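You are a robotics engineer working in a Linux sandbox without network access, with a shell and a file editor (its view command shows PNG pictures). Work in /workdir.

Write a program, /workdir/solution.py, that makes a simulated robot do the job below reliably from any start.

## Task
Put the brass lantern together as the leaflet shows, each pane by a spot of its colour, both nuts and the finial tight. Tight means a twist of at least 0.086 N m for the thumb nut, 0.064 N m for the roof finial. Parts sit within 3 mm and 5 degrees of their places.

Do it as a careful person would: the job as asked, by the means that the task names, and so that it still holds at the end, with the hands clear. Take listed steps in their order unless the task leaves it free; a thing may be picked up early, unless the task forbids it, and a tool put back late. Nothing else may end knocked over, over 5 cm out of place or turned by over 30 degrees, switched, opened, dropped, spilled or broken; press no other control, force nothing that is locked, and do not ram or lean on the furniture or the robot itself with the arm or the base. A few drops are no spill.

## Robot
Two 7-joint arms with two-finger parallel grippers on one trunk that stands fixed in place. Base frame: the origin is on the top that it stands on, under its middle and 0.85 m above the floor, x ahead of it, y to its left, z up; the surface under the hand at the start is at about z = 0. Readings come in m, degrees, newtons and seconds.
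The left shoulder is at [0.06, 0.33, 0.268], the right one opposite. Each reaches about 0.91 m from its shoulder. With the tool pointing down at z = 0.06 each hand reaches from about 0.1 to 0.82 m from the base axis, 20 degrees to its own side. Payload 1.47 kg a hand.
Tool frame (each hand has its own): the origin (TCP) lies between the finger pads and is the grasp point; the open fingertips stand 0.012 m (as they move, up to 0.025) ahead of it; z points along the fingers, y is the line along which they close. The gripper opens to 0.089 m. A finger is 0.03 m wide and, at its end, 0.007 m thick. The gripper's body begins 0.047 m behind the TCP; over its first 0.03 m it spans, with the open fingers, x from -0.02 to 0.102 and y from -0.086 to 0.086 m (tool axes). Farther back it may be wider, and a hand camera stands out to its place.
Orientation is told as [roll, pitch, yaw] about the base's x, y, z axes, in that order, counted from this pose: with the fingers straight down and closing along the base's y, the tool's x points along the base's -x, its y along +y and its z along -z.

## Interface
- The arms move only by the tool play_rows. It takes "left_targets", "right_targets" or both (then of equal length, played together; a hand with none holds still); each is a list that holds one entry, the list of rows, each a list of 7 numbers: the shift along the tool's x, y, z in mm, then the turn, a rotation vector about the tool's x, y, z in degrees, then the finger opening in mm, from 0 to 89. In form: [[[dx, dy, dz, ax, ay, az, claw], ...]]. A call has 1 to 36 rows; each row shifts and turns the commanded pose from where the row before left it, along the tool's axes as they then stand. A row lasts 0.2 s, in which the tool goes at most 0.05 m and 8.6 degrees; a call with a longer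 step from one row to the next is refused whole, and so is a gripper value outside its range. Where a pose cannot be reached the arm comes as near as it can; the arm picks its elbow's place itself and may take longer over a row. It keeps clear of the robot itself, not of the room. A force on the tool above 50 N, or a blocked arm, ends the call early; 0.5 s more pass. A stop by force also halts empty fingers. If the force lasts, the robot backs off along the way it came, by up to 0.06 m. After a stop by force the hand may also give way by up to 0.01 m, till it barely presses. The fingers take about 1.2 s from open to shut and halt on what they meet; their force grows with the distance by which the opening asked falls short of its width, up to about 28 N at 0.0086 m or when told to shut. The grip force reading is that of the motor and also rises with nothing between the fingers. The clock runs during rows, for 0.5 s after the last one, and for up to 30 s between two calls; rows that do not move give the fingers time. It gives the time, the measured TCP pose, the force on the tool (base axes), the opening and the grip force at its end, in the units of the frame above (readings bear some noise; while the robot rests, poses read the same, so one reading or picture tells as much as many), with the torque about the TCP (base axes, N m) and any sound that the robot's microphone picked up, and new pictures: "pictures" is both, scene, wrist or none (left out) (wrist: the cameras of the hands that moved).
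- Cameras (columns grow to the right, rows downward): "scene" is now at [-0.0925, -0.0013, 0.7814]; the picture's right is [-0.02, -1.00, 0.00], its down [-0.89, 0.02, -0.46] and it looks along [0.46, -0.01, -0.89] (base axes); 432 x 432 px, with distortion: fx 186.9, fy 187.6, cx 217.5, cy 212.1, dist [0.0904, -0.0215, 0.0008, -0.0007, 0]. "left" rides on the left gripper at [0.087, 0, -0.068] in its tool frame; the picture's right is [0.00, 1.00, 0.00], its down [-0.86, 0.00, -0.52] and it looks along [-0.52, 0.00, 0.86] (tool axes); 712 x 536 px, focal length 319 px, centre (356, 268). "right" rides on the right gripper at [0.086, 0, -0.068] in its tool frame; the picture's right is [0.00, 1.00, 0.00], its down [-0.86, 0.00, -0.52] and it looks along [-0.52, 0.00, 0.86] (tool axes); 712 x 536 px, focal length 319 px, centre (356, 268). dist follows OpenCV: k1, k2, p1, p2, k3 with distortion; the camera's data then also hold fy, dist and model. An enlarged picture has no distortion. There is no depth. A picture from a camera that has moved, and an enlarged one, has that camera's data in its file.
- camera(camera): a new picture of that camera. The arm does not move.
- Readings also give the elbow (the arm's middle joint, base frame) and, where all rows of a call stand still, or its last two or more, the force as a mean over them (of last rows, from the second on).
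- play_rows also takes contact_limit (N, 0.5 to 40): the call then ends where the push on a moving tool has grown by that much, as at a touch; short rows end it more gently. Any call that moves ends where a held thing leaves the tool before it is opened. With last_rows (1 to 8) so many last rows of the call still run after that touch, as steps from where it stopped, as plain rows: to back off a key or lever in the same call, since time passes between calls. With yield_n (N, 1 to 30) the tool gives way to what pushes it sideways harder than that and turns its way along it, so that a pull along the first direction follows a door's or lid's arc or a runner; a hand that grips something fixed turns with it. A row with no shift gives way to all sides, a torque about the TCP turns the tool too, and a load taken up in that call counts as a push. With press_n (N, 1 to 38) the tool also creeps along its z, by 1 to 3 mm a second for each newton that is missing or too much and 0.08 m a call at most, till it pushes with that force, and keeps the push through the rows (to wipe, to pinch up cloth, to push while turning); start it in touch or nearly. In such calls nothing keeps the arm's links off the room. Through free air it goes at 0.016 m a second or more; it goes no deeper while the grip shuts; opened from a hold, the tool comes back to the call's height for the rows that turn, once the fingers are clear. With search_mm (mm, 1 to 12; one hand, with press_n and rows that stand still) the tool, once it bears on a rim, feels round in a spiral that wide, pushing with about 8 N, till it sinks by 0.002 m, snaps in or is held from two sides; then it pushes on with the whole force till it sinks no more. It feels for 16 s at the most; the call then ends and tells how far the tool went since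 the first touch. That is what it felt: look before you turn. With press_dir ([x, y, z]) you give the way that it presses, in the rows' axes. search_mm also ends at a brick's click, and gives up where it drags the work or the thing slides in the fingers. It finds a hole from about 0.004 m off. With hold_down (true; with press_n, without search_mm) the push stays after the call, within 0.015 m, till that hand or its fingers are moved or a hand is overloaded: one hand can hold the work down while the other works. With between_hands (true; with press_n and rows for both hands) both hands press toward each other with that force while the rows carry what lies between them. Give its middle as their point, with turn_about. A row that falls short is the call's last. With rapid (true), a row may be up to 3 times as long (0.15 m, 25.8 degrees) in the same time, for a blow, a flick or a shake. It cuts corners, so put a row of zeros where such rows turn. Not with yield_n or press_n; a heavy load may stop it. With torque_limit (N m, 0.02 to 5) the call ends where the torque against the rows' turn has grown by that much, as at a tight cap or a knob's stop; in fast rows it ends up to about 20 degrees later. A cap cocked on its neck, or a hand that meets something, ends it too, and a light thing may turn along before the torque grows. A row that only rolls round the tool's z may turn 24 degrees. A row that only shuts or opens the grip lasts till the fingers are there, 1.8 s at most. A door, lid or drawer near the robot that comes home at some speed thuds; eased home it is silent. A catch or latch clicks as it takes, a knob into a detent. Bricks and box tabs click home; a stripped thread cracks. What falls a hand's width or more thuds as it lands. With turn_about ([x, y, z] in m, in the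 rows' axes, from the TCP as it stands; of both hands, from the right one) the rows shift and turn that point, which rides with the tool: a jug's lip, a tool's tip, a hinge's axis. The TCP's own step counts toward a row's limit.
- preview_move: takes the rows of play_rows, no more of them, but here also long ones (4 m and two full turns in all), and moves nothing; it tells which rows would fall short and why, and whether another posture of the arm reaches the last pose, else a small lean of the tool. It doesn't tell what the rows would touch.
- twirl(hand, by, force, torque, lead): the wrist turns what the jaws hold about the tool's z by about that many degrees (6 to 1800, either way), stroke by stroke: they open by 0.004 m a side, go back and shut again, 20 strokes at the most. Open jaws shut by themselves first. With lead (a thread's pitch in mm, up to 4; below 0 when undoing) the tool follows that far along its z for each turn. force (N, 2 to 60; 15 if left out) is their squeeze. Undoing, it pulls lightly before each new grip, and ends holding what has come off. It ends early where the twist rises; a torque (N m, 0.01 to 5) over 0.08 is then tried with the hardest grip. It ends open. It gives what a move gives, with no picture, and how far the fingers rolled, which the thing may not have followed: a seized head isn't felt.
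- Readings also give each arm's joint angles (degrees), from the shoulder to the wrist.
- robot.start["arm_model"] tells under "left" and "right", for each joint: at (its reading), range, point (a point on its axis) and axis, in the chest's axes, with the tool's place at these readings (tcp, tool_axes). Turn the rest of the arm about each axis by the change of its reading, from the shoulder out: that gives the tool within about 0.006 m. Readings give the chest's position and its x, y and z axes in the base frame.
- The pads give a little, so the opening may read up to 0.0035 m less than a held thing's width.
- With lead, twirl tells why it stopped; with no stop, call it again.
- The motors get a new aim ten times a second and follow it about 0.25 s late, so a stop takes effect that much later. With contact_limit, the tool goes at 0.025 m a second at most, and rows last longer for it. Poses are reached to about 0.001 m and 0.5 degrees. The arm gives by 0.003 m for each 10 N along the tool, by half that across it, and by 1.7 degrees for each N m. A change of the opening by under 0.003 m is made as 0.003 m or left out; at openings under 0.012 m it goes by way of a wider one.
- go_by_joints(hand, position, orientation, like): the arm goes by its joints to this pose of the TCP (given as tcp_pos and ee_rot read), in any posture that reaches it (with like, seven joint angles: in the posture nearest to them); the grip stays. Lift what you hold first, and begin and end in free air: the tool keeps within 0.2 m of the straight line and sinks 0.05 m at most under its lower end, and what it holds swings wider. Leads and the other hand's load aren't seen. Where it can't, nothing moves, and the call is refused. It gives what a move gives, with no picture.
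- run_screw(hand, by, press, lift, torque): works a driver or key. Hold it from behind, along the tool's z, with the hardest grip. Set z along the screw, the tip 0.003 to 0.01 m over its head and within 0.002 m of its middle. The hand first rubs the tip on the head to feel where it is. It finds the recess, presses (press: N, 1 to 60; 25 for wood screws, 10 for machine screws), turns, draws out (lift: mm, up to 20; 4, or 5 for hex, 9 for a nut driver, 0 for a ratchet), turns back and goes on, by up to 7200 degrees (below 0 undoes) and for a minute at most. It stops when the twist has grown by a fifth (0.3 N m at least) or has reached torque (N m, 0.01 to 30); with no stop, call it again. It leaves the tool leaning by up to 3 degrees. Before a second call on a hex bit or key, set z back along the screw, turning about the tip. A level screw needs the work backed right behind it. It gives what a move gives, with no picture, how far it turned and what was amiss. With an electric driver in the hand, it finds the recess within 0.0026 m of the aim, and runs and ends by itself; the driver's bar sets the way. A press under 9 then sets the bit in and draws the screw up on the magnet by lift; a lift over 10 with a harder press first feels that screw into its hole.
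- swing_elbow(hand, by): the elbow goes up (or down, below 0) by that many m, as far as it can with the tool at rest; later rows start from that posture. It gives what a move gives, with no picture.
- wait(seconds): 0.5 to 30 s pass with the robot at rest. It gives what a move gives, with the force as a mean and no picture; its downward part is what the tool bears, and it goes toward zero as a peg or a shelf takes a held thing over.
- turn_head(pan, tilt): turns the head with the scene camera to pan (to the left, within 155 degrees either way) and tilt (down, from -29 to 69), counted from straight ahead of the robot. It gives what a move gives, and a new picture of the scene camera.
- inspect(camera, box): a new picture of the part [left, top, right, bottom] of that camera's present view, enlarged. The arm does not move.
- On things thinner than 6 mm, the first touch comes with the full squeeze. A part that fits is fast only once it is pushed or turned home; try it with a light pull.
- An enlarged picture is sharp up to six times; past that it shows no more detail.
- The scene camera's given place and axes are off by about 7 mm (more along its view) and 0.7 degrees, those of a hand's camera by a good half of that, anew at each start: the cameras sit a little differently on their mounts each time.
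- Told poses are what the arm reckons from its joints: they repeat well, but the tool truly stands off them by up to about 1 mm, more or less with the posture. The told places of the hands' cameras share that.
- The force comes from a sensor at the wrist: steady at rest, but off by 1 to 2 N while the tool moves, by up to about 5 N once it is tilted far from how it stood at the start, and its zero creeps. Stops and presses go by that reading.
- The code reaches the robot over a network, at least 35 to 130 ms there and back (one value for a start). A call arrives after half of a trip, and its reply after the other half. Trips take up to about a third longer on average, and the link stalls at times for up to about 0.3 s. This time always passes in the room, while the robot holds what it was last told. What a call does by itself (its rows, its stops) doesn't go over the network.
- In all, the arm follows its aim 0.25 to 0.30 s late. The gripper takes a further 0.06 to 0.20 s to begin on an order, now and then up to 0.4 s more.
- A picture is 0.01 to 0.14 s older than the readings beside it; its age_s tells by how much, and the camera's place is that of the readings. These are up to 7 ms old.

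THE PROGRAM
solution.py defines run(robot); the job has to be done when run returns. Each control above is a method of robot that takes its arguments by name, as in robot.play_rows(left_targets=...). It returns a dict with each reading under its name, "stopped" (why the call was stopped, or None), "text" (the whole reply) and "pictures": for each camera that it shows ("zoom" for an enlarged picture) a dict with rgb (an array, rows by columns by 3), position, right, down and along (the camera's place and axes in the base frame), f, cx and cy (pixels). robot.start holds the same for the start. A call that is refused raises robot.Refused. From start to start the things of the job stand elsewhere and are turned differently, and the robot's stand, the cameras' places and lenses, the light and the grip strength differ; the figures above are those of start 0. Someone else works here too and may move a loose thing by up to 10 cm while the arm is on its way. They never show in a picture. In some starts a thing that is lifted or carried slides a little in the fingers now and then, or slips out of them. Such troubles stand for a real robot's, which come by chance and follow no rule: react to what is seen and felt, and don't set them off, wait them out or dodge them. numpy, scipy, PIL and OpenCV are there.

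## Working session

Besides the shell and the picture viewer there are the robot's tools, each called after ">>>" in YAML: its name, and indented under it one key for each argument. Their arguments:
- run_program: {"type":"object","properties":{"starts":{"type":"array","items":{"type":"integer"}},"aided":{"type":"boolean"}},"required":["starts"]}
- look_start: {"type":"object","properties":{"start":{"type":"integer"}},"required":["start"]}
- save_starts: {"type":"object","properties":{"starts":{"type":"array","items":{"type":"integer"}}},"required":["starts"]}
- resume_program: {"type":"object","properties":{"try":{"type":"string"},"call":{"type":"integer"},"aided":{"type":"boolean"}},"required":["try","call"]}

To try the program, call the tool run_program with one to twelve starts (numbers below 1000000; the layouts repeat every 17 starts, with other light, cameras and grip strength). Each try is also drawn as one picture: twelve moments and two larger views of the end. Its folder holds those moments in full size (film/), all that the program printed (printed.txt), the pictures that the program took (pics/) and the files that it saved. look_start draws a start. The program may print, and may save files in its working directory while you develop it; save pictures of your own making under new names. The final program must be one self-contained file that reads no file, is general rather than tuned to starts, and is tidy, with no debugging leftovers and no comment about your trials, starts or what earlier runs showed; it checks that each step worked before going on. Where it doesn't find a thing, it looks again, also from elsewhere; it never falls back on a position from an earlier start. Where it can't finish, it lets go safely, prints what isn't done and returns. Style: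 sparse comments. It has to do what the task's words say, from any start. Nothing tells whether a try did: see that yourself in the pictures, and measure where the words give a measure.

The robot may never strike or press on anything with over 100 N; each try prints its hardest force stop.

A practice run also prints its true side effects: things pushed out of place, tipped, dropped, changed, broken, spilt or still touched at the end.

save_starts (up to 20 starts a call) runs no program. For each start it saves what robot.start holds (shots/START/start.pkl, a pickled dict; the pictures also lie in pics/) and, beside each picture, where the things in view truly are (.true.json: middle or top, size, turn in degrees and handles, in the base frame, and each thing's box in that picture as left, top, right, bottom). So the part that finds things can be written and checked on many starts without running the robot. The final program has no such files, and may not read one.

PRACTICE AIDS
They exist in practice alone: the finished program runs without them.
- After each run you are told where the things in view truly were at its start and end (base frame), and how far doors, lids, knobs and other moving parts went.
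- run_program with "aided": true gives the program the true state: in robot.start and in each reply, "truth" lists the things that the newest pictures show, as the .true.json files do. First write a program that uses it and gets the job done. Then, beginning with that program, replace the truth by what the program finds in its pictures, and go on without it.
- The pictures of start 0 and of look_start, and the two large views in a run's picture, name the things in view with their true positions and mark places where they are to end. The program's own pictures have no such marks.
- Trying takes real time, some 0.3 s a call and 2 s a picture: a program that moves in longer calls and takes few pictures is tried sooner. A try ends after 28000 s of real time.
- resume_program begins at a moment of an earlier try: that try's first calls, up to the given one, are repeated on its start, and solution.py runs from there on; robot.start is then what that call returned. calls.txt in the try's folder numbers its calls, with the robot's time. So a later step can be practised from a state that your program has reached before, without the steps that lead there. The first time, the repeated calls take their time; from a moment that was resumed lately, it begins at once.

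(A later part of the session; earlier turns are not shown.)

```bash
cd /workdir && ls -la . dev
```

```text
.:
total 32
drwxr-xr-x  7 agent agent 4096 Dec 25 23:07 .
drwxr-xr-x 22 root  root  4096 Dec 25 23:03 ..
drwxr-xr-x  3 agent agent 4096 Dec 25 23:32 dev
drwxr-xr-x  2 agent agent 4096 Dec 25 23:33 pics
drwxr-xr-x 25 agent agent 4096 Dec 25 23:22 runs
drwxr-xr-x 19 agent agent 4096 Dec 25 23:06 shots
-rw-r--r--  1 agent agent 2028 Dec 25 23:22 solution.py
drwxr-xr-x  3 agent agent 4096 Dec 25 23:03 start0

dev:
total 80
drwxr-xr-x 3 agent agent  4096 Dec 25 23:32 .
drwxr-xr-x 7 agent agent  4096 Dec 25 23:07 ..
drwxr-xr-x 2 agent agent  4096 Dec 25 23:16 __pycache__
-rw-r--r-- 1 agent agent   761 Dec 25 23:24 cal008.pkl
-rw-r--r-- 1 agent agent   394 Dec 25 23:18 data.py
-rw-r--r-- 1 agent agent  4034 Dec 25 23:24 dims.py
-rw-r--r-- 1 agent agent  9719 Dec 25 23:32 find.py
-rw-r--r-- 1 agent agent  1586 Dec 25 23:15 kin0.py
-rw-r--r-- 1 agent agent  3038 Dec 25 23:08 lib0.py
-rw-r--r-- 1 agent agent   725 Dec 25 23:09 mont.py
-rw-r--r-- 1 agent agent  4562 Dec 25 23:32 parts.py
-rw-r--r-- 1 agent agent   451 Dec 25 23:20 show.py
-rw-r--r-- 1 agent agent  2198 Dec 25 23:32 t_find.py
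-rw-r--r-- 1 agent agent 10538 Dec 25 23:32 vis.py
```

```bash
cd /workdir && cat dev/vis.py
```

```text
import itertools

import cv2
import numpy as np
from scipy.spatial.transform import Rotation

MM = 1e-3
UP = np.array([0., 0., 1.])
DOWN = np.diag([-1., 1., -1.])


# ---------------------------------------------------------------- geometry

def unit(v):
    v = np.asarray(v, float)
    return v / (np.linalg.norm(v, axis=-1, keepdims=True) + 1e-12)


def turn(axis, degrees):
    return Rotation.from_rotvec(unit(axis) * np.radians(degrees)).as_matrix()


def frame(R=np.eye(3), p=(0, 0, 0)):
    T = np.eye(4)
    T[:3, :3], T[:3, 3] = R, p
    return T


def shift(x=0., y=0., z=0.):
    return frame(p=(x, y, z))


def spin(degrees):
    return frame(turn(UP, degrees))


def inv(T):
    return frame(T[:3, :3].T, -T[:3, :3].T @ T[:3, 3])


def apply(T, points):
    return np.asarray(points, float) @ T[:3, :3].T + T[:3, 3]


def twist(v):
    return frame(Rotation.from_rotvec(v[3:]).as_matrix(), v[:3])


def untwist(T):
    return np.r_[T[:3, 3], Rotation.from_matrix(T[:3, :3]).as_rotvec()]


def heading(v):
    return np.degrees(np.arctan2(v[1], v[0]))


def bearing(degrees):
    return turn(UP, degrees)[:, 0]


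def wrap(degrees):
    return (degrees + 180) % 360 - 180


def angle(a, b):
    return np.degrees(np.arccos(np.clip(unit(a) @ unit(b), -1, 1)))


def align(a, b):
    """The shortest rotation that takes direction a to direction b."""
    axis = np.cross(a, b)
    return turn(axis if np.linalg.norm(axis) > 1e-9 else np.cross(a, [.8, .6, 0]), angle(a, b))


def tool_axes(yaw, pitch=0., roll=0.):
    return Rotation.from_euler('xyz', [roll, pitch, yaw], degrees=True).as_matrix() @ DOWN


def spread(mm, degrees):
    """Standard deviations of a pose along and about its own axes."""
    return np.r_[np.broadcast_to(mm, 3) * MM, np.radians(np.broadcast_to(degrees, 3))]


# ---------------------------------------------------------------- shapes (mm)

def lathe(profile, sides=20):
    """Solid of revolution from (radius, height) pairs, foot first."""
    a = np.arange(sides) * 2 * np.pi / sides
    points = np.array([(r * np.cos(t), r * np.sin(t), z) for r, z in profile for t in a])
    faces = [list(range(sides))[::-1], list(range(len(points) - sides, len(points)))]
    for k, i in itertools.product(range(0, len(points) - sides, sides), range(sides)):
        j = (i + 1) % sides
        faces.append([k + i, k + j, k + sides + j, k + sides + i])
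    return points * MM, faces


def box(x, y, z):
    points = [(x[i], y[j], h) for h in z for i, j in ((0, 0), (1, 0), (1, 1), (0, 1))]
    return np.array(points) * MM, lathe([(1, 0), (1, 1)], 4)[1]


def circle(radius, z, sides=20):
    return lathe([(radius, z)], sides)[0], []


def placed(solid, T):
    return apply(T, solid[0]), solid[1]


class Shape:
    """Solids and painted rings, with the edges that a camera can see of them."""

    def __init__(self, *solids):
        self.solids = solids
        ends, normals, triangles = [], [], []
        for points, faces in solids:
            if not faces:
                ends += list(zip(points, np.roll(points, 1, 0)))
                normals += [(UP, -UP)] * len(points)
            beside = {}
            for face in faces:
                corners = points[face]
                normal = unit(np.cross(corners - corners[0], np.roll(corners, -1, 0) - corners[0]).sum(0) * 1e6)
                triangles += [corners[[0, i, i + 1]] for i in range(1, len(face) - 1)]
                for pair in zip(face, face[1:] + face[:1]):
                    beside.setdefault(tuple(sorted(pair)), []).append(normal)
            ends += [points[list(pair)] for pair in beside]
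            normals += list(beside.values())
        self.ends, self.normals, self.triangles = np.array(ends), np.array(normals), np.array(triangles)
        self.crease = (self.normals[:, 0] * self.normals[:, 1]).sum(1) < .8
        self.points = np.vstack([points for points, _ in solids])


def hidden(eye, points, triangles):
    a, b, c = (triangles - eye).transpose(1, 0, 2)
    volume = (a * np.cross(b, c)).sum(1)
    front = volume < -1e-14
    a, b, c, volume = a[front], b[front], c[front], volume[front, None]
    rays = (points - eye).astype(np.float32)
    u, v, w = (rays @ (np.cross(p, q) / volume).T.astype(np.float32) for p, q in ((b, c), (c, a), (a, b)))
    beyond = 1 + .5 * MM / np.linalg.norm(rays, axis=1, keepdims=True)
    return ((np.minimum(np.minimum(u, v), w) >= 0) & (u + v + w > beyond)).any(1)


# ---------------------------------------------------------------- pictures

class View:
    """A picture with its camera pose and the (shape, pose) pairs that block its sight."""

    def __init__(self, picture, mount=np.eye(4), blockers=()):
        axes = np.array([picture['right'], picture['down'], picture['along']]).T
        self.told = frame(Rotation.from_matrix(axes).as_matrix(), picture['position'])
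        self.pose = self.told @ mount
        self.f, self.centre = picture['f'], np.array([picture['cx'], picture['cy']]) - .5
        self.rgb = np.asarray(picture['rgb'])
        self.size = np.array(self.rgb.shape[1::-1])
        self.blockers = blockers
        smooth = cv2.GaussianBlur(self.rgb.astype(np.float32), (0, 0), 1.)
        light = cv2.GaussianBlur(smooth, (0, 0), 2.5) + 25
        dx, dy = (cv2.Scharr(smooth, -1, *d) / (32 * light) for d in ((1, 0), (0, 1)))
        dx, dy = (np.dstack([g.mean(2), g[..., 0] - g[..., 1], 1.5 * (g[..., 1] - g[..., 2])]) for g in (dx, dy))
        self.tensor = np.dstack([(dx * dx).sum(2), (dx * dy).sum(2), (dy * dy).sum(2)])
        self.noise = max(2.5 * np.sqrt(np.median(self.tensor[..., 0] + self.tensor[..., 2])), .012)

    @property
    def eye(self):
        return self.pose[:3, 3]

    def project(self, points):
        p = apply(inv(self.pose), points)
        return p[..., :2] / np.maximum(p[..., 2:], MM) * self.f + self.centre

    def ground(self, pixels, z):
        p = (np.asarray(pixels, float) - self.centre) / self.f
        rays = np.concatenate([p, np.ones_like(p[..., :1])], -1) @ self.pose[:3, :3].T
        return self.eye + rays * (z - self.eye[2]) / np.minimum(rays[..., 2:], -.05)

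    def pixel_size(self, point):
        return max(apply(inv(self.pose), point)[2], .02) / self.f

    def shows(self, points, margin=2):
        pixels = self.project(points)
        return ((pixels > margin) & (pixels < self.size - 1 - margin)).all(-1)

    def outline(self, shape, T, count=700, others=()):
        """Points on the visible edges, and their directions, in the shape's own frame."""
        eye = apply(inv(T), self.eye)
        facing = ((eye - shape.ends[:, :1]) * shape.normals).sum(2) > 0
        ends = shape.ends[(facing[:, 0] != facing[:, 1]) | shape.crease & facing.any(1)]
        pixels = self.project(apply(T, ends)).clip(-self.size, 2 * self.size)
        length = np.r_[0, np.cumsum(np.linalg.norm(pixels[:, 1] - pixels[:, 0], axis=1) + 1e-9)]
        step = max(length[-1] / count, 2.)
        index, part = np.divmod(np.interp(np.arange(step / 2, length[-1], step), length, np.arange(len(length))), 1)
        ends = ends[index.astype(int)]
        points = ends[:, 0] + part[:, None] * (ends[:, 1] - ends[:, 0])
        world = apply(T, points)
        keep = self.shows(world, 4)
        blockers = np.vstack([apply(P, s.triangles) for s, P in ((shape, T), *self.blockers, *others)])
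        keep[keep] = ~hidden(self.eye, world[keep], blockers)
        return points[keep], unit(ends[keep, 1] - ends[keep, 0])

    def across(self, points, directions):
        pixels = self.project(points)
        along = unit(self.project(points + .1 * MM * directions) - pixels)
        return pixels, along[:, ::-1] * [1, -1]

    def strength(self, pixels, normals):
        """Contrast across edges with these normals, in units of the picture's noise."""
        at = pixels.astype(np.float32)
        xx, xy, yy = cv2.remap(self.tensor, at[..., 0], at[..., 1], cv2.INTER_LINEAR).transpose(2, 0, 1)
        x, y = normals[..., 0], normals[..., 1]
        across = xx * x * x + 2 * xy * x * y + yy * y * y
        return np.sqrt(np.maximum(across - 3 * (xx + yy - across), 0)) / self.noise

    def edges(self, pixels, normals, reach):
        """Offsets of the picture's edges along each normal, and how clear each is."""
        steps = np.arange(-reach - 1, reach + 2.)
        g = self.strength(pixels[:, None] + steps[:, None] * normals[:, None], normals[:, None])
        left, mid, right = g[:, :-2], g[:, 1:-1], g[:, 2:]
        peak = (mid > left) & (mid >= right)
        offsets = steps[1:-1] + peak * (right - left) / (2 * (2 * mid - left - right).clip(1e-6))
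        return offsets, peak * mid ** 2 / (mid ** 2 + 2)


def fit(shape, T, views, prior, reach=4 * MM, others=(), about=None, count=700):
    """Pose at which the shape's edges meet the pictures' edges, and the share of them that do."""
    about = T if about is None else about
    score = 0.
    for scale in (1, .4, .15, 0):
        found = []
        for view in views:
            points, directions = view.outline(shape, T, count, others)
            if len(points) > 10:
                width = max(reach * scale / view.pixel_size(T[:3, 3]), 2.)
                pixels, normals = view.across(apply(T, points), directions @ T[:3, :3].T)
                found.append((view, points, pixels, normals, width, *view.edges(pixels, normals, int(1.5 * width) + 1)))
        if not found:
            return T, 0.
        for narrow in (.7, .6, .5, .4, .35, .3):
            H, g, hits = np.diag(prior ** -2.), -untwist(inv(about) @ T) / prior ** 2, []
            for view, points, pixels, normals, width, offsets, clear in found:
                sigma = max(width * narrow, .8)
                C = inv(view.pose) @ T
                p = apply(C, points)
                gap = offsets - ((p[:, :2] / p[:, 2:] * view.f + view.centre - pixels) * normals).sum(1)[:, None]
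                odds = clear * np.exp(-.5 * (gap / sigma) ** 2)
                share = odds / (odds.sum(1, keepdims=True) + .15)
                d = np.c_[normals, -(normals * p[:, :2]).sum(1) / p[:, 2]] * view.f / p[:, 2:] @ C[:3, :3]
                J = np.c_[d, np.cross(points, d)]
                trust = min(1, 60 / len(points)) / sigma ** 2
                H += trust * (J.T * share.sum(1)) @ J
                g += trust * J.T @ (share * gap).sum(1)
                hits.append((clear * np.exp(-.5 * (gap / 1.2) ** 2)).max(1))
            T = T @ twist(np.linalg.solve(H, g))
        score = np.concatenate(hits).mean()
    return T, score
```

```bash
cd /workdir && cat dev/parts.py dev/find.py dev/t_find.py
```

```text
from vis import *

# ---------------------------------------------------------------- the kit

BOARD_TOP = 12 * MM
ROD_CIRCLE, PANE_CIRCLE, SPOT_CIRCLE = 66 * MM, 57.2 * MM, 37 * MM
FLOOR, CROWN_SEAT, ROOF_SEAT, ROD_TOP = 16 * MM, 91 * MM, 99 * MM, 126 * MM
ROOF_PLATE, NECK_TOP, STUD_TOP = 14.3 * MM, 64.3 * MM, 74.6 * MM
PITCH = 1.
COLOURS = ('red', 'green', 'blue')


def corner(k):
    return spin(60 * k) @ shift(ROD_CIRCLE)


def side(k):
    return spin(60 * k + 30)


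def base_solids():
    solids = [lathe([(81, 0), (81, 4.8)], 6), lathe([(78.2, 4.8), (78.2, 16)], 6),
              lathe([(22, 16), (22, 21.5), (19, 21.5), (17.8, 20.3), (17.8, 16.1)], 24)]
    for k in range(6):
        tip = [(2.85, 124.4), (2, 125.6)] if k % 3 == 0 else [(2.85, 100.5), (1, 103.9)]
        solids.append(placed(lathe([(2.85, 16), *tip], 10), corner(k)))
        solids += [placed(box(x, (-22.1, 22.1), (16, 21.7)), side(k)) for x in ((49.2, 53.4), (61.4, 65.4))]
        solids.append(placed(circle(8.85, 16), side(k) @ shift(SPOT_CIRCLE)))
    return solids


def crown_solids():
    boss = lathe([(3.9, 0), (9.5, 0), (9.5, 8), (3.9, 8), (3.9, .1)], 14)
    bars = [box(x, (-27, 27), (0, 8)) for x in ((46.5, 52.5), (61.7, 67.7))]
    return [placed(boss, corner(k)) for k in range(6)] + [placed(bar, side(k)) for k in range(6) for bar in bars]


def roof_solids():
    dome = [(38 * np.cos(t), 14.3 + 35.6 * np.sin(t)) for t in np.linspace(0, 1.28, 6)]
    return [lathe([(76.6, 0), (76.6, 11.3)], 6), lathe([(78, 11.3), (78, 14.3)], 6), lathe(dome, 24),
            lathe([(11, 48.4), (11, 64.3)]), lathe([(2.9, 64.3), (2.9, 73.4), (1.7, 74.6)], 10),
            *(placed(circle(4.1, 14.3), corner(k)) for k in (0, 3))]


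def rests(elevations, step, sweep=360):
    """Orientations in which to look for a part: its axis at these elevations, turned about the vertical."""
    return [turn(UP, yaw) @ turn([1, 0, 0], 90 - up) for up in elevations for yaw in range(0, sweep, step)]


class Kind:
    """A type of part. Round ones are gripped across `width` within the `band` of heights above their foot."""

    def __init__(self, name, solids, orientations, width, band, symmetry=0, reversible=False, paint='brass'):
        self.name, self.shape, self.orientations, self.paint = name, Shape(*solids), orientations, paint
        self.width, self.band = width * MM, np.array(band) * MM
        self.symmetry, self.reversible = symmetry, reversible
        self.height = solids[0][0][:, 2].max() if name == 'candle' else self.shape.points[:, 2].max()
        self.radius = np.linalg.norm(self.shape.points[:, :2], axis=1).max()
        self.middle = np.array([0, 0, self.height / 2])


ANY_WAY = [np.eye(3)] + rests([55], 45) + rests([0], 20) + rests([20, -20], 30)
BASE = Kind('base', base_solids(), rests([90], 10, 60), 44, (16, 21.5), 180)
ROOF = Kind('roof', roof_solids(), rests([90], 10, 60), 22, (49, 64.3), 180)
CROWN = Kind('crown', crown_solids(), rests([90], 6, 60), 21.2, (0, 8), 60, True)
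CUP = Kind('cup', [lathe([(17, 0), (17, 24), (13.3, 24), (11.75, 22.4), (11.75, 3.5)], 24)],
           ANY_WAY + rests([-55], 45) + [DOWN], 34, (0, 24))
CANDLE = Kind('candle', [lathe([(11, 0), (11, 50)], 24), lathe([(.6, 50), (.6, 57)], 6)], ANY_WAY, 22, (0, 50),
              paint='wax')
COLUMN = Kind('column', [lathe([(3.6, 8), (3.6, 1), (4.5, 0), (7.45, 0), (7.45, 5.5), (6.3, 8.6), (6.3, 29.5),
                                (7.5, 37.5), (6.3, 45.5), (6.3, 66.4), (7.45, 69.5), (7.45, 75), (4.5, 75),
                                (3.6, 74), (3.6, 67)], 16)],
              [np.eye(3)] + rests([0], 10, 180) + rests([20], 15), 15, (0, 75), reversible=True)
NUT = Kind('nut', [lathe([(3, 4), (3, 0), (10, 0), (10, 16), (7, 20.8), (1.9, 26)], 12)], ANY_WAY, 20, (0, 16))
FINIAL = Kind('finial', [lathe([(3.3, 4), (3.3, 0), (8.8, 0), (8.8, 12)]),
                         lathe([(8.8, 12), (14.2, 17), (14.2, 28), (5.8, 35)]), lathe([(5.8, 35), (1.8, 44)])],
              ANY_WAY, 28, (17, 28))
PANES = {colour: Kind(colour + ' pane', [box(x, (-2, 2), (0, 93)) for x in ((-19.8, 19.8), (-22, -19.8), (19.8, 22))],
                      rests([90, 0], 10, 180) + rests([60, 25], 15), 4, (0, 93), 180, True, colour)
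         for colour in COLOURS}
KIT = [BASE, ROOF, CROWN, *PANES.values(), *PANES.values(), *[COLUMN] * 6, CUP, FINIAL, NUT, NUT, CANDLE]
ROD_TIPS = Shape(*(placed(lathe([(2.85, 107), (2.85, 124.4), (2, 125.6)], 10), corner(k)) for k in (0, 3)))
ROOF_HOLES = Shape(*(placed(lathe([(4.1, 14.3), (4.1, 14.4)]), corner(k)) for k in (0, 3)))
from parts import *

# ---------------------------------------------------------------- finding things

CELL = 1.5 * MM
AREA = np.array([[.03, -.66], [.57, .66]])
GRID = np.stack(np.meshgrid(*(np.arange(a, b, CELL) for a, b in AREA.T), indexing='ij'), -1)


def white_of(view):
    """Log colour of the grey counter, which makes up much of an overview."""
    log = np.log(view.rgb[::3, ::3].reshape(-1, 3) + 4.)
    log = log[(log[:, 1] > np.log(70)) & (log.max(1) < np.log(245))]
    warmth = log[:, 0] - log[:, 2]
    grey = log[np.abs(warmth - np.percentile(warmth, 25)) < .06]
    return np.median(grey - grey[:, 1:2], axis=0)


def paints(view, white):
    """Masks of the kit's materials, by colour ratios that shadows leave alone."""
    rgb = cv2.GaussianBlur(view.rgb.astype(np.float32), (0, 0), 1.)
    r, g, b = (np.log(rgb + 4) - white.astype(np.float32)).transpose(2, 0, 1)
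    gold, warmth = g - b - .8 * (r - g), r - b
    masks = dict(brass=(gold > .4) & (r > g) & (r - g < .75), red=(r - g > .45) & (gold < -.2), green=g - r > .25,
                 blue=(b - g > .2) & (b - r > .15), wood=(gold > .08) & (gold < .4) & (warmth > .4))
    wax = (warmth > .13) & (warmth < .45) & (gold > .02) & (gold < .25) & (rgb[..., 1] > 50)
    masks['wax'] = cv2.morphologyEx(wax.astype(np.uint8), cv2.MORPH_OPEN, np.ones((5, 5), np.uint8)) > 0
    masks['glare'] = rgb[..., 0] > 248
    return masks


def silhouette(canvas, shape, T, to_pixels):
    for points, faces in shape.solids:
        if faces:
            hull = cv2.convexHull((to_pixels(apply(T, points)) * 8).clip(-1e5, 1e5).round().astype(np.int32))
            cv2.fillConvexPoly(canvas, hull, 1, shift=3)
    return canvas


def from_above(view, image, z):
    """The image as it falls on the level z, with rows along x and columns along y."""
    at = view.project(np.dstack([GRID[::8, ::8], np.full(GRID[::8, ::8].shape[:2], z)]))
    rows, columns = np.nonzero(((at > -200) & (at < view.size + 200)).all(2))
    if len(rows) < 20:
        return np.zeros(GRID.shape[:2], np.float32)
    H = cv2.findHomography(np.c_[columns, rows] * 8., at[rows, columns])[0]
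    return cv2.warpPerspective(image.astype(np.float32), H, GRID.shape[1::-1],
                               flags=cv2.INTER_LINEAR | cv2.WARP_INVERSE_MAP)


class Board:
    """The wooden board; its frame has x across it and y along it."""

    def __init__(self, views):
        wood = np.max([from_above(view, view.masks['wood'], BOARD_TOP) for view in views], axis=0) > .5
        wood = cv2.morphologyEx(wood.astype(np.uint8), cv2.MORPH_OPEN, np.ones((7, 7), np.uint8))
        labels = cv2.connectedComponents(cv2.dilate(wood, np.ones((15, 15), np.uint8)))[1] * wood
        cells = GRID[labels == np.bincount(labels[labels > 0], minlength=1).argmax()]
        corners = cv2.boxPoints(cv2.minAreaRect(cells.astype(np.float32)))
        across = min(corners[1] - corners[0], corners[2] - corners[1], key=np.linalg.norm)
        R = turn(UP, heading(across * np.sign(across[0])))
        low, high = np.percentile(cells @ R[:2, :2], [.3, 99.7], axis=0)
        self.half = (high - low) / 2 + MM
        self.pose = frame(R, R @ np.r_[(low + high) / 2, 0])

    def inside(self, points):
        """How far points lie within the board's rim (below 0: beyond it)."""
        return (self.half - np.abs(apply(inv(self.pose), points)[..., :2])).min(-1)

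    def level(self, points, margin=0.):
        return np.where(self.inside(points) > -margin, BOARD_TOP, 0.)

    def rest(self, kind, R, xy):
        """Pose of a part that rests in orientation R with its middle over xy."""
        T = frame(R, np.r_[xy, 0] - R @ kind.middle)
        return shift(z=self.level(np.r_[xy, 0]) - apply(T, kind.shape.points)[:, 2].min()) @ T


def evidence(view, paint, known):
    """Per pixel: 1 where unexplained paint shows, -1 on bare ground, 0 where neither can be told."""
    masks = view.masks
    covered = np.zeros(view.rgb.shape[:2], np.uint8)
    for shape, T in (*view.blockers, *known):
        silhouette(covered, shape, T, view.project)
    covered = cv2.dilate(covered, np.ones((7, 7), np.uint8)) > 0
    other = masks['glare'] | masks['brass'] | masks['red'] | masks['green'] | masks['blue']
    return np.where(covered, 0, np.where(masks[paint], 1, np.where(other, 0, -1))).astype(np.float32)


def agreement(kind, T, views, known):
    """Share of a part's silhouette that shows its paint; None where too little of it can be seen."""
    painted = told = 0
    for view in views:
        if view.shows(apply(T, kind.middle)):
            seen = evidence(view, kind.paint, known)[
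                silhouette(np.zeros(view.rgb.shape[:2], np.uint8), kind.shape, T, view.project) > 0]
            painted, told = painted + (seen > 0).sum(), told + (seen != 0).sum()
    return painted / told if told > 60 else None


def candidates(kind, views, board, known, orientations, seeds=6):
    """Poses in which a part's silhouettes best cover the unexplained paint, best first."""
    z = BOARD_TOP + (.045 if kind.height > .07 and kind.radius < .05 else .012)
    maps = [from_above(view, evidence(view, kind.paint, known), z) for view in views]
    seen = np.sum([np.abs(m) for m in maps], axis=0)
    paint = np.sum([m.clip(0) for m in maps], axis=0) / np.maximum(seen, 1)
    paint *= board.inside(np.dstack([GRID, paint])) > -.16
    size = int(max(kind.radius, kind.height / 3) / CELL)
    heat = cv2.blur(paint, (2 * size, 2 * size))
    reach, span = 10 + size // 2, int(1.15 * np.linalg.norm(kind.shape.points - kind.middle, axis=1).max() / CELL) + 18
    maps = [np.pad(m, span + reach) for m in maps]
    found = []
    for _ in range(seeds):
        i, j = np.unravel_index(heat.argmax(), heat.shape)
        if heat[i, j] < .08:
            break
        cv2.circle(heat, (int(j), int(i)), size + 8, 0, -1)
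        windows = [m[i:i + 2 * (span + reach) + 1, j:j + 2 * (span + reach) + 1] for m in maps]
        windows = [(view, w) for view, w in zip(views, windows) if (w[span:-span, span:-span] > 0).any()]
        here = []
        for R in orientations:
            T = board.rest(kind, R, GRID[i, j])
            gain, area = np.zeros((2 * reach + 1, 2 * reach + 1), np.float32), 1
            for view, window in windows:
                def to_cells(points):
                    ground = view.eye + (points - view.eye) * (z - view.eye[2]) / (points[:, 2:] - view.eye[2])
                    return ((ground[:, :2] - GRID[i, j]) / CELL + span)[:, ::-1]
                body = silhouette(np.zeros((2 * span + 1,) * 2, np.float32), kind.shape, T, to_cells)
                halo = cv2.dilate(body, np.ones((9, 9), np.uint8)) - body
                x, y, w, h = cv2.boundingRect((halo + body).astype(np.uint8))
                part = window[y:y + h + 2 * reach, x:x + w + 2 * reach]
                gain += cv2.matchTemplate(np.dstack([part, -part.clip(0)]), np.dstack([body, halo])[y:y + h, x:x + w],
                                          cv2.TM_CCORR)
                area += body.sum()
            step = np.unravel_index(gain.argmax(), gain.shape)
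            here.append((gain.max() / np.sqrt(area * max(len(windows), 1)), gain.max() / area,
                         board.rest(kind, R, GRID[i, j] + (np.array(step) - reach) * CELL)))
        found += sorted(here, key=lambda h: -h[0])[:3]
    return [T for _, share, T in sorted(found, key=lambda h: -h[0]) if share > .25]


def variants(kind, T):
    """Poses whose silhouettes look much like that of T."""
    if kind in (CUP, CANDLE, NUT) and T[2, 2] < .7:
        return [T, T @ shift(z=kind.height) @ frame(DOWN)]
    return [T]


def score(shape, T, views, others=()):
    """Share of the shape's visible edges that the pictures bear out, and their length in those pictures."""
    hits = [np.zeros(0)]
    for view in views:
        points, directions = view.outline(shape, T, 2000, others)
        if len(points):
            offsets, clear = view.edges(*view.across(apply(T, points), directions @ T[:3, :3].T), 3)
            hits.append((clear * np.exp(-.5 * (offsets / 1.2) ** 2)).max(1))
    hits = np.concatenate(hits)
    return hits.sum() / max(len(hits), 1), len(hits)


def sixth(kind, T, views, others=()):
    """The base and the roof look alike every 60 degrees, but for the long rods and their holes."""
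    marks = {BASE: ROD_TIPS, ROOF: ROOF_HOLES}.get(kind)
    if marks is None:
        return T
    return max((T @ spin(a) for a in (0, 60, -60)), key=lambda P: score(marks, P, views, others)[0])


def refine(kind, T, views, others=(), reach=6 * MM):
    """Fit a loose part that may lie or lean in any way; returns its pose and the share of edges found."""
    views = [view for view in views if view.shows(apply(T, kind.middle), 0)]
    prior = spread(8, (15, 15, 5 if kind.symmetry else .5))
    T, share = fit(kind.shape, T, views, prior, reach, others, count=500 if kind.radius > .05 else 200)
    return sixth(kind, T, views, others), share


def find(kind, views, board, known, orientations=None):
    """The best-supported pose of one more part of this kind, or None."""
    best, best_share = None, .45
    seeds = 3 if kind.radius > .05 else 6
    for guess in candidates(kind, views, board, known, orientations or kind.orientations, seeds)[:6]:
        near = [(shape, T) for shape, T in known if np.linalg.norm((T - guess)[:2, 3]) < .13]
        for T in variants(kind, guess):
            T, share = refine(kind, T, views, near)
            if share > best_share and (agreement(kind, T, views, known) or 0) > .6:
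                best, best_share = T, share
        if best_share > .7 and kind not in (CUP, NUT):
            break
    find.share = best_share
    return best
from dims import *
from find import *
import time
cv2.setNumThreads(1)
def views_of(s):
    vs={}
    t=truth(s)[0]; T0=shift(*t['centre'][:2],.012)@spin(t['yaw'])
    try: Xs=pickle.load(open(f'/tmp/X{s}.pkl','rb'))
    except Exception:
        Xs={}
        for h in ('left','right'):
            X=np.eye(4); T=T0
            if s==11: T=shift(.4195,-.003,.011)@frame(turn([0,1,0],8))@spin(t['yaw'])
            for it in range(2):
                v=[View(load(s,f'{h}_c{i}'),X) for i in range(4)]
                r=[fit(BASE.shape,T,[a],spread(5,2),reach=8*MM if it==0 else 2*MM) for a in v]
                X,T=handeye(v,[a for a,b in r])
            if s!=11: X=X@frame(p=np.array([0,.516,-.857])*(.012-T[2,3]))
            Xs[h]=X; print(s,h,(untwist(X)/spread(1,1)).round(2),(T[:3,3]-T0[:3,3]).round(4),[round(float(b),2) for a,b in r])
        pickle.dump(Xs,open(f'/tmp/X{s}.pkl','wb'))
    for h in ('left','right'):
        for n in ('wide','s0','s1'):
            v=View(load(s,f'{h}_{n}'),Xs[h])
            if n=='wide': white=white_of(v)
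            v.masks=paints(v,white); vs[h,n]=v
    return vs
if __name__=='__main__':
  for s in map(int,sys.argv[1:]):
    vs=views_of(s); t0=time.process_time()
    B=Board([vs['left','wide'],vs['right','wide']]); V=[v for k,v in vs.items() if k[1]!='wide']
    known=[]; out=[]; tr=truth(s)
    for k in KIT:
        T=None
        if k.height>.07 and k.radius<.05: T=find(k,V,B,known,[R for R in k.orientations if R[2,2]>.99])
        if T is None: T=find(k,V,B,known)
        if T is None: out.append(k.name+' MISSING'); continue
        known.append((k.shape,T)); c=apply(T,k.middle)
        e=[np.linalg.norm(c-t['centre']) for t in tr if k.name in t['name'] and not (k is CANDLE and 'cup' in t['name'])]
        if e and min(e)<.004 and find.share>.55 and k not in(CUP,CANDLE): continue
        out.append(f"{k.name} {'err %.1f'%(min(e)*1000) if e else c.round(3)} tilt {angle(T[:3,2],UP):.0f} sh {find.share:.2f}")
    print(s,'board',B.pose[:2,3].round(3),B.half.round(3),round(heading(B.pose[:3,0]),1),'%.0fs'%(time.process_time()-t0),' | '.join(out),flush=True)
    mont([draw(v,known) for v in V],f'/workdir/pics/f{s}.png',2,712)
```

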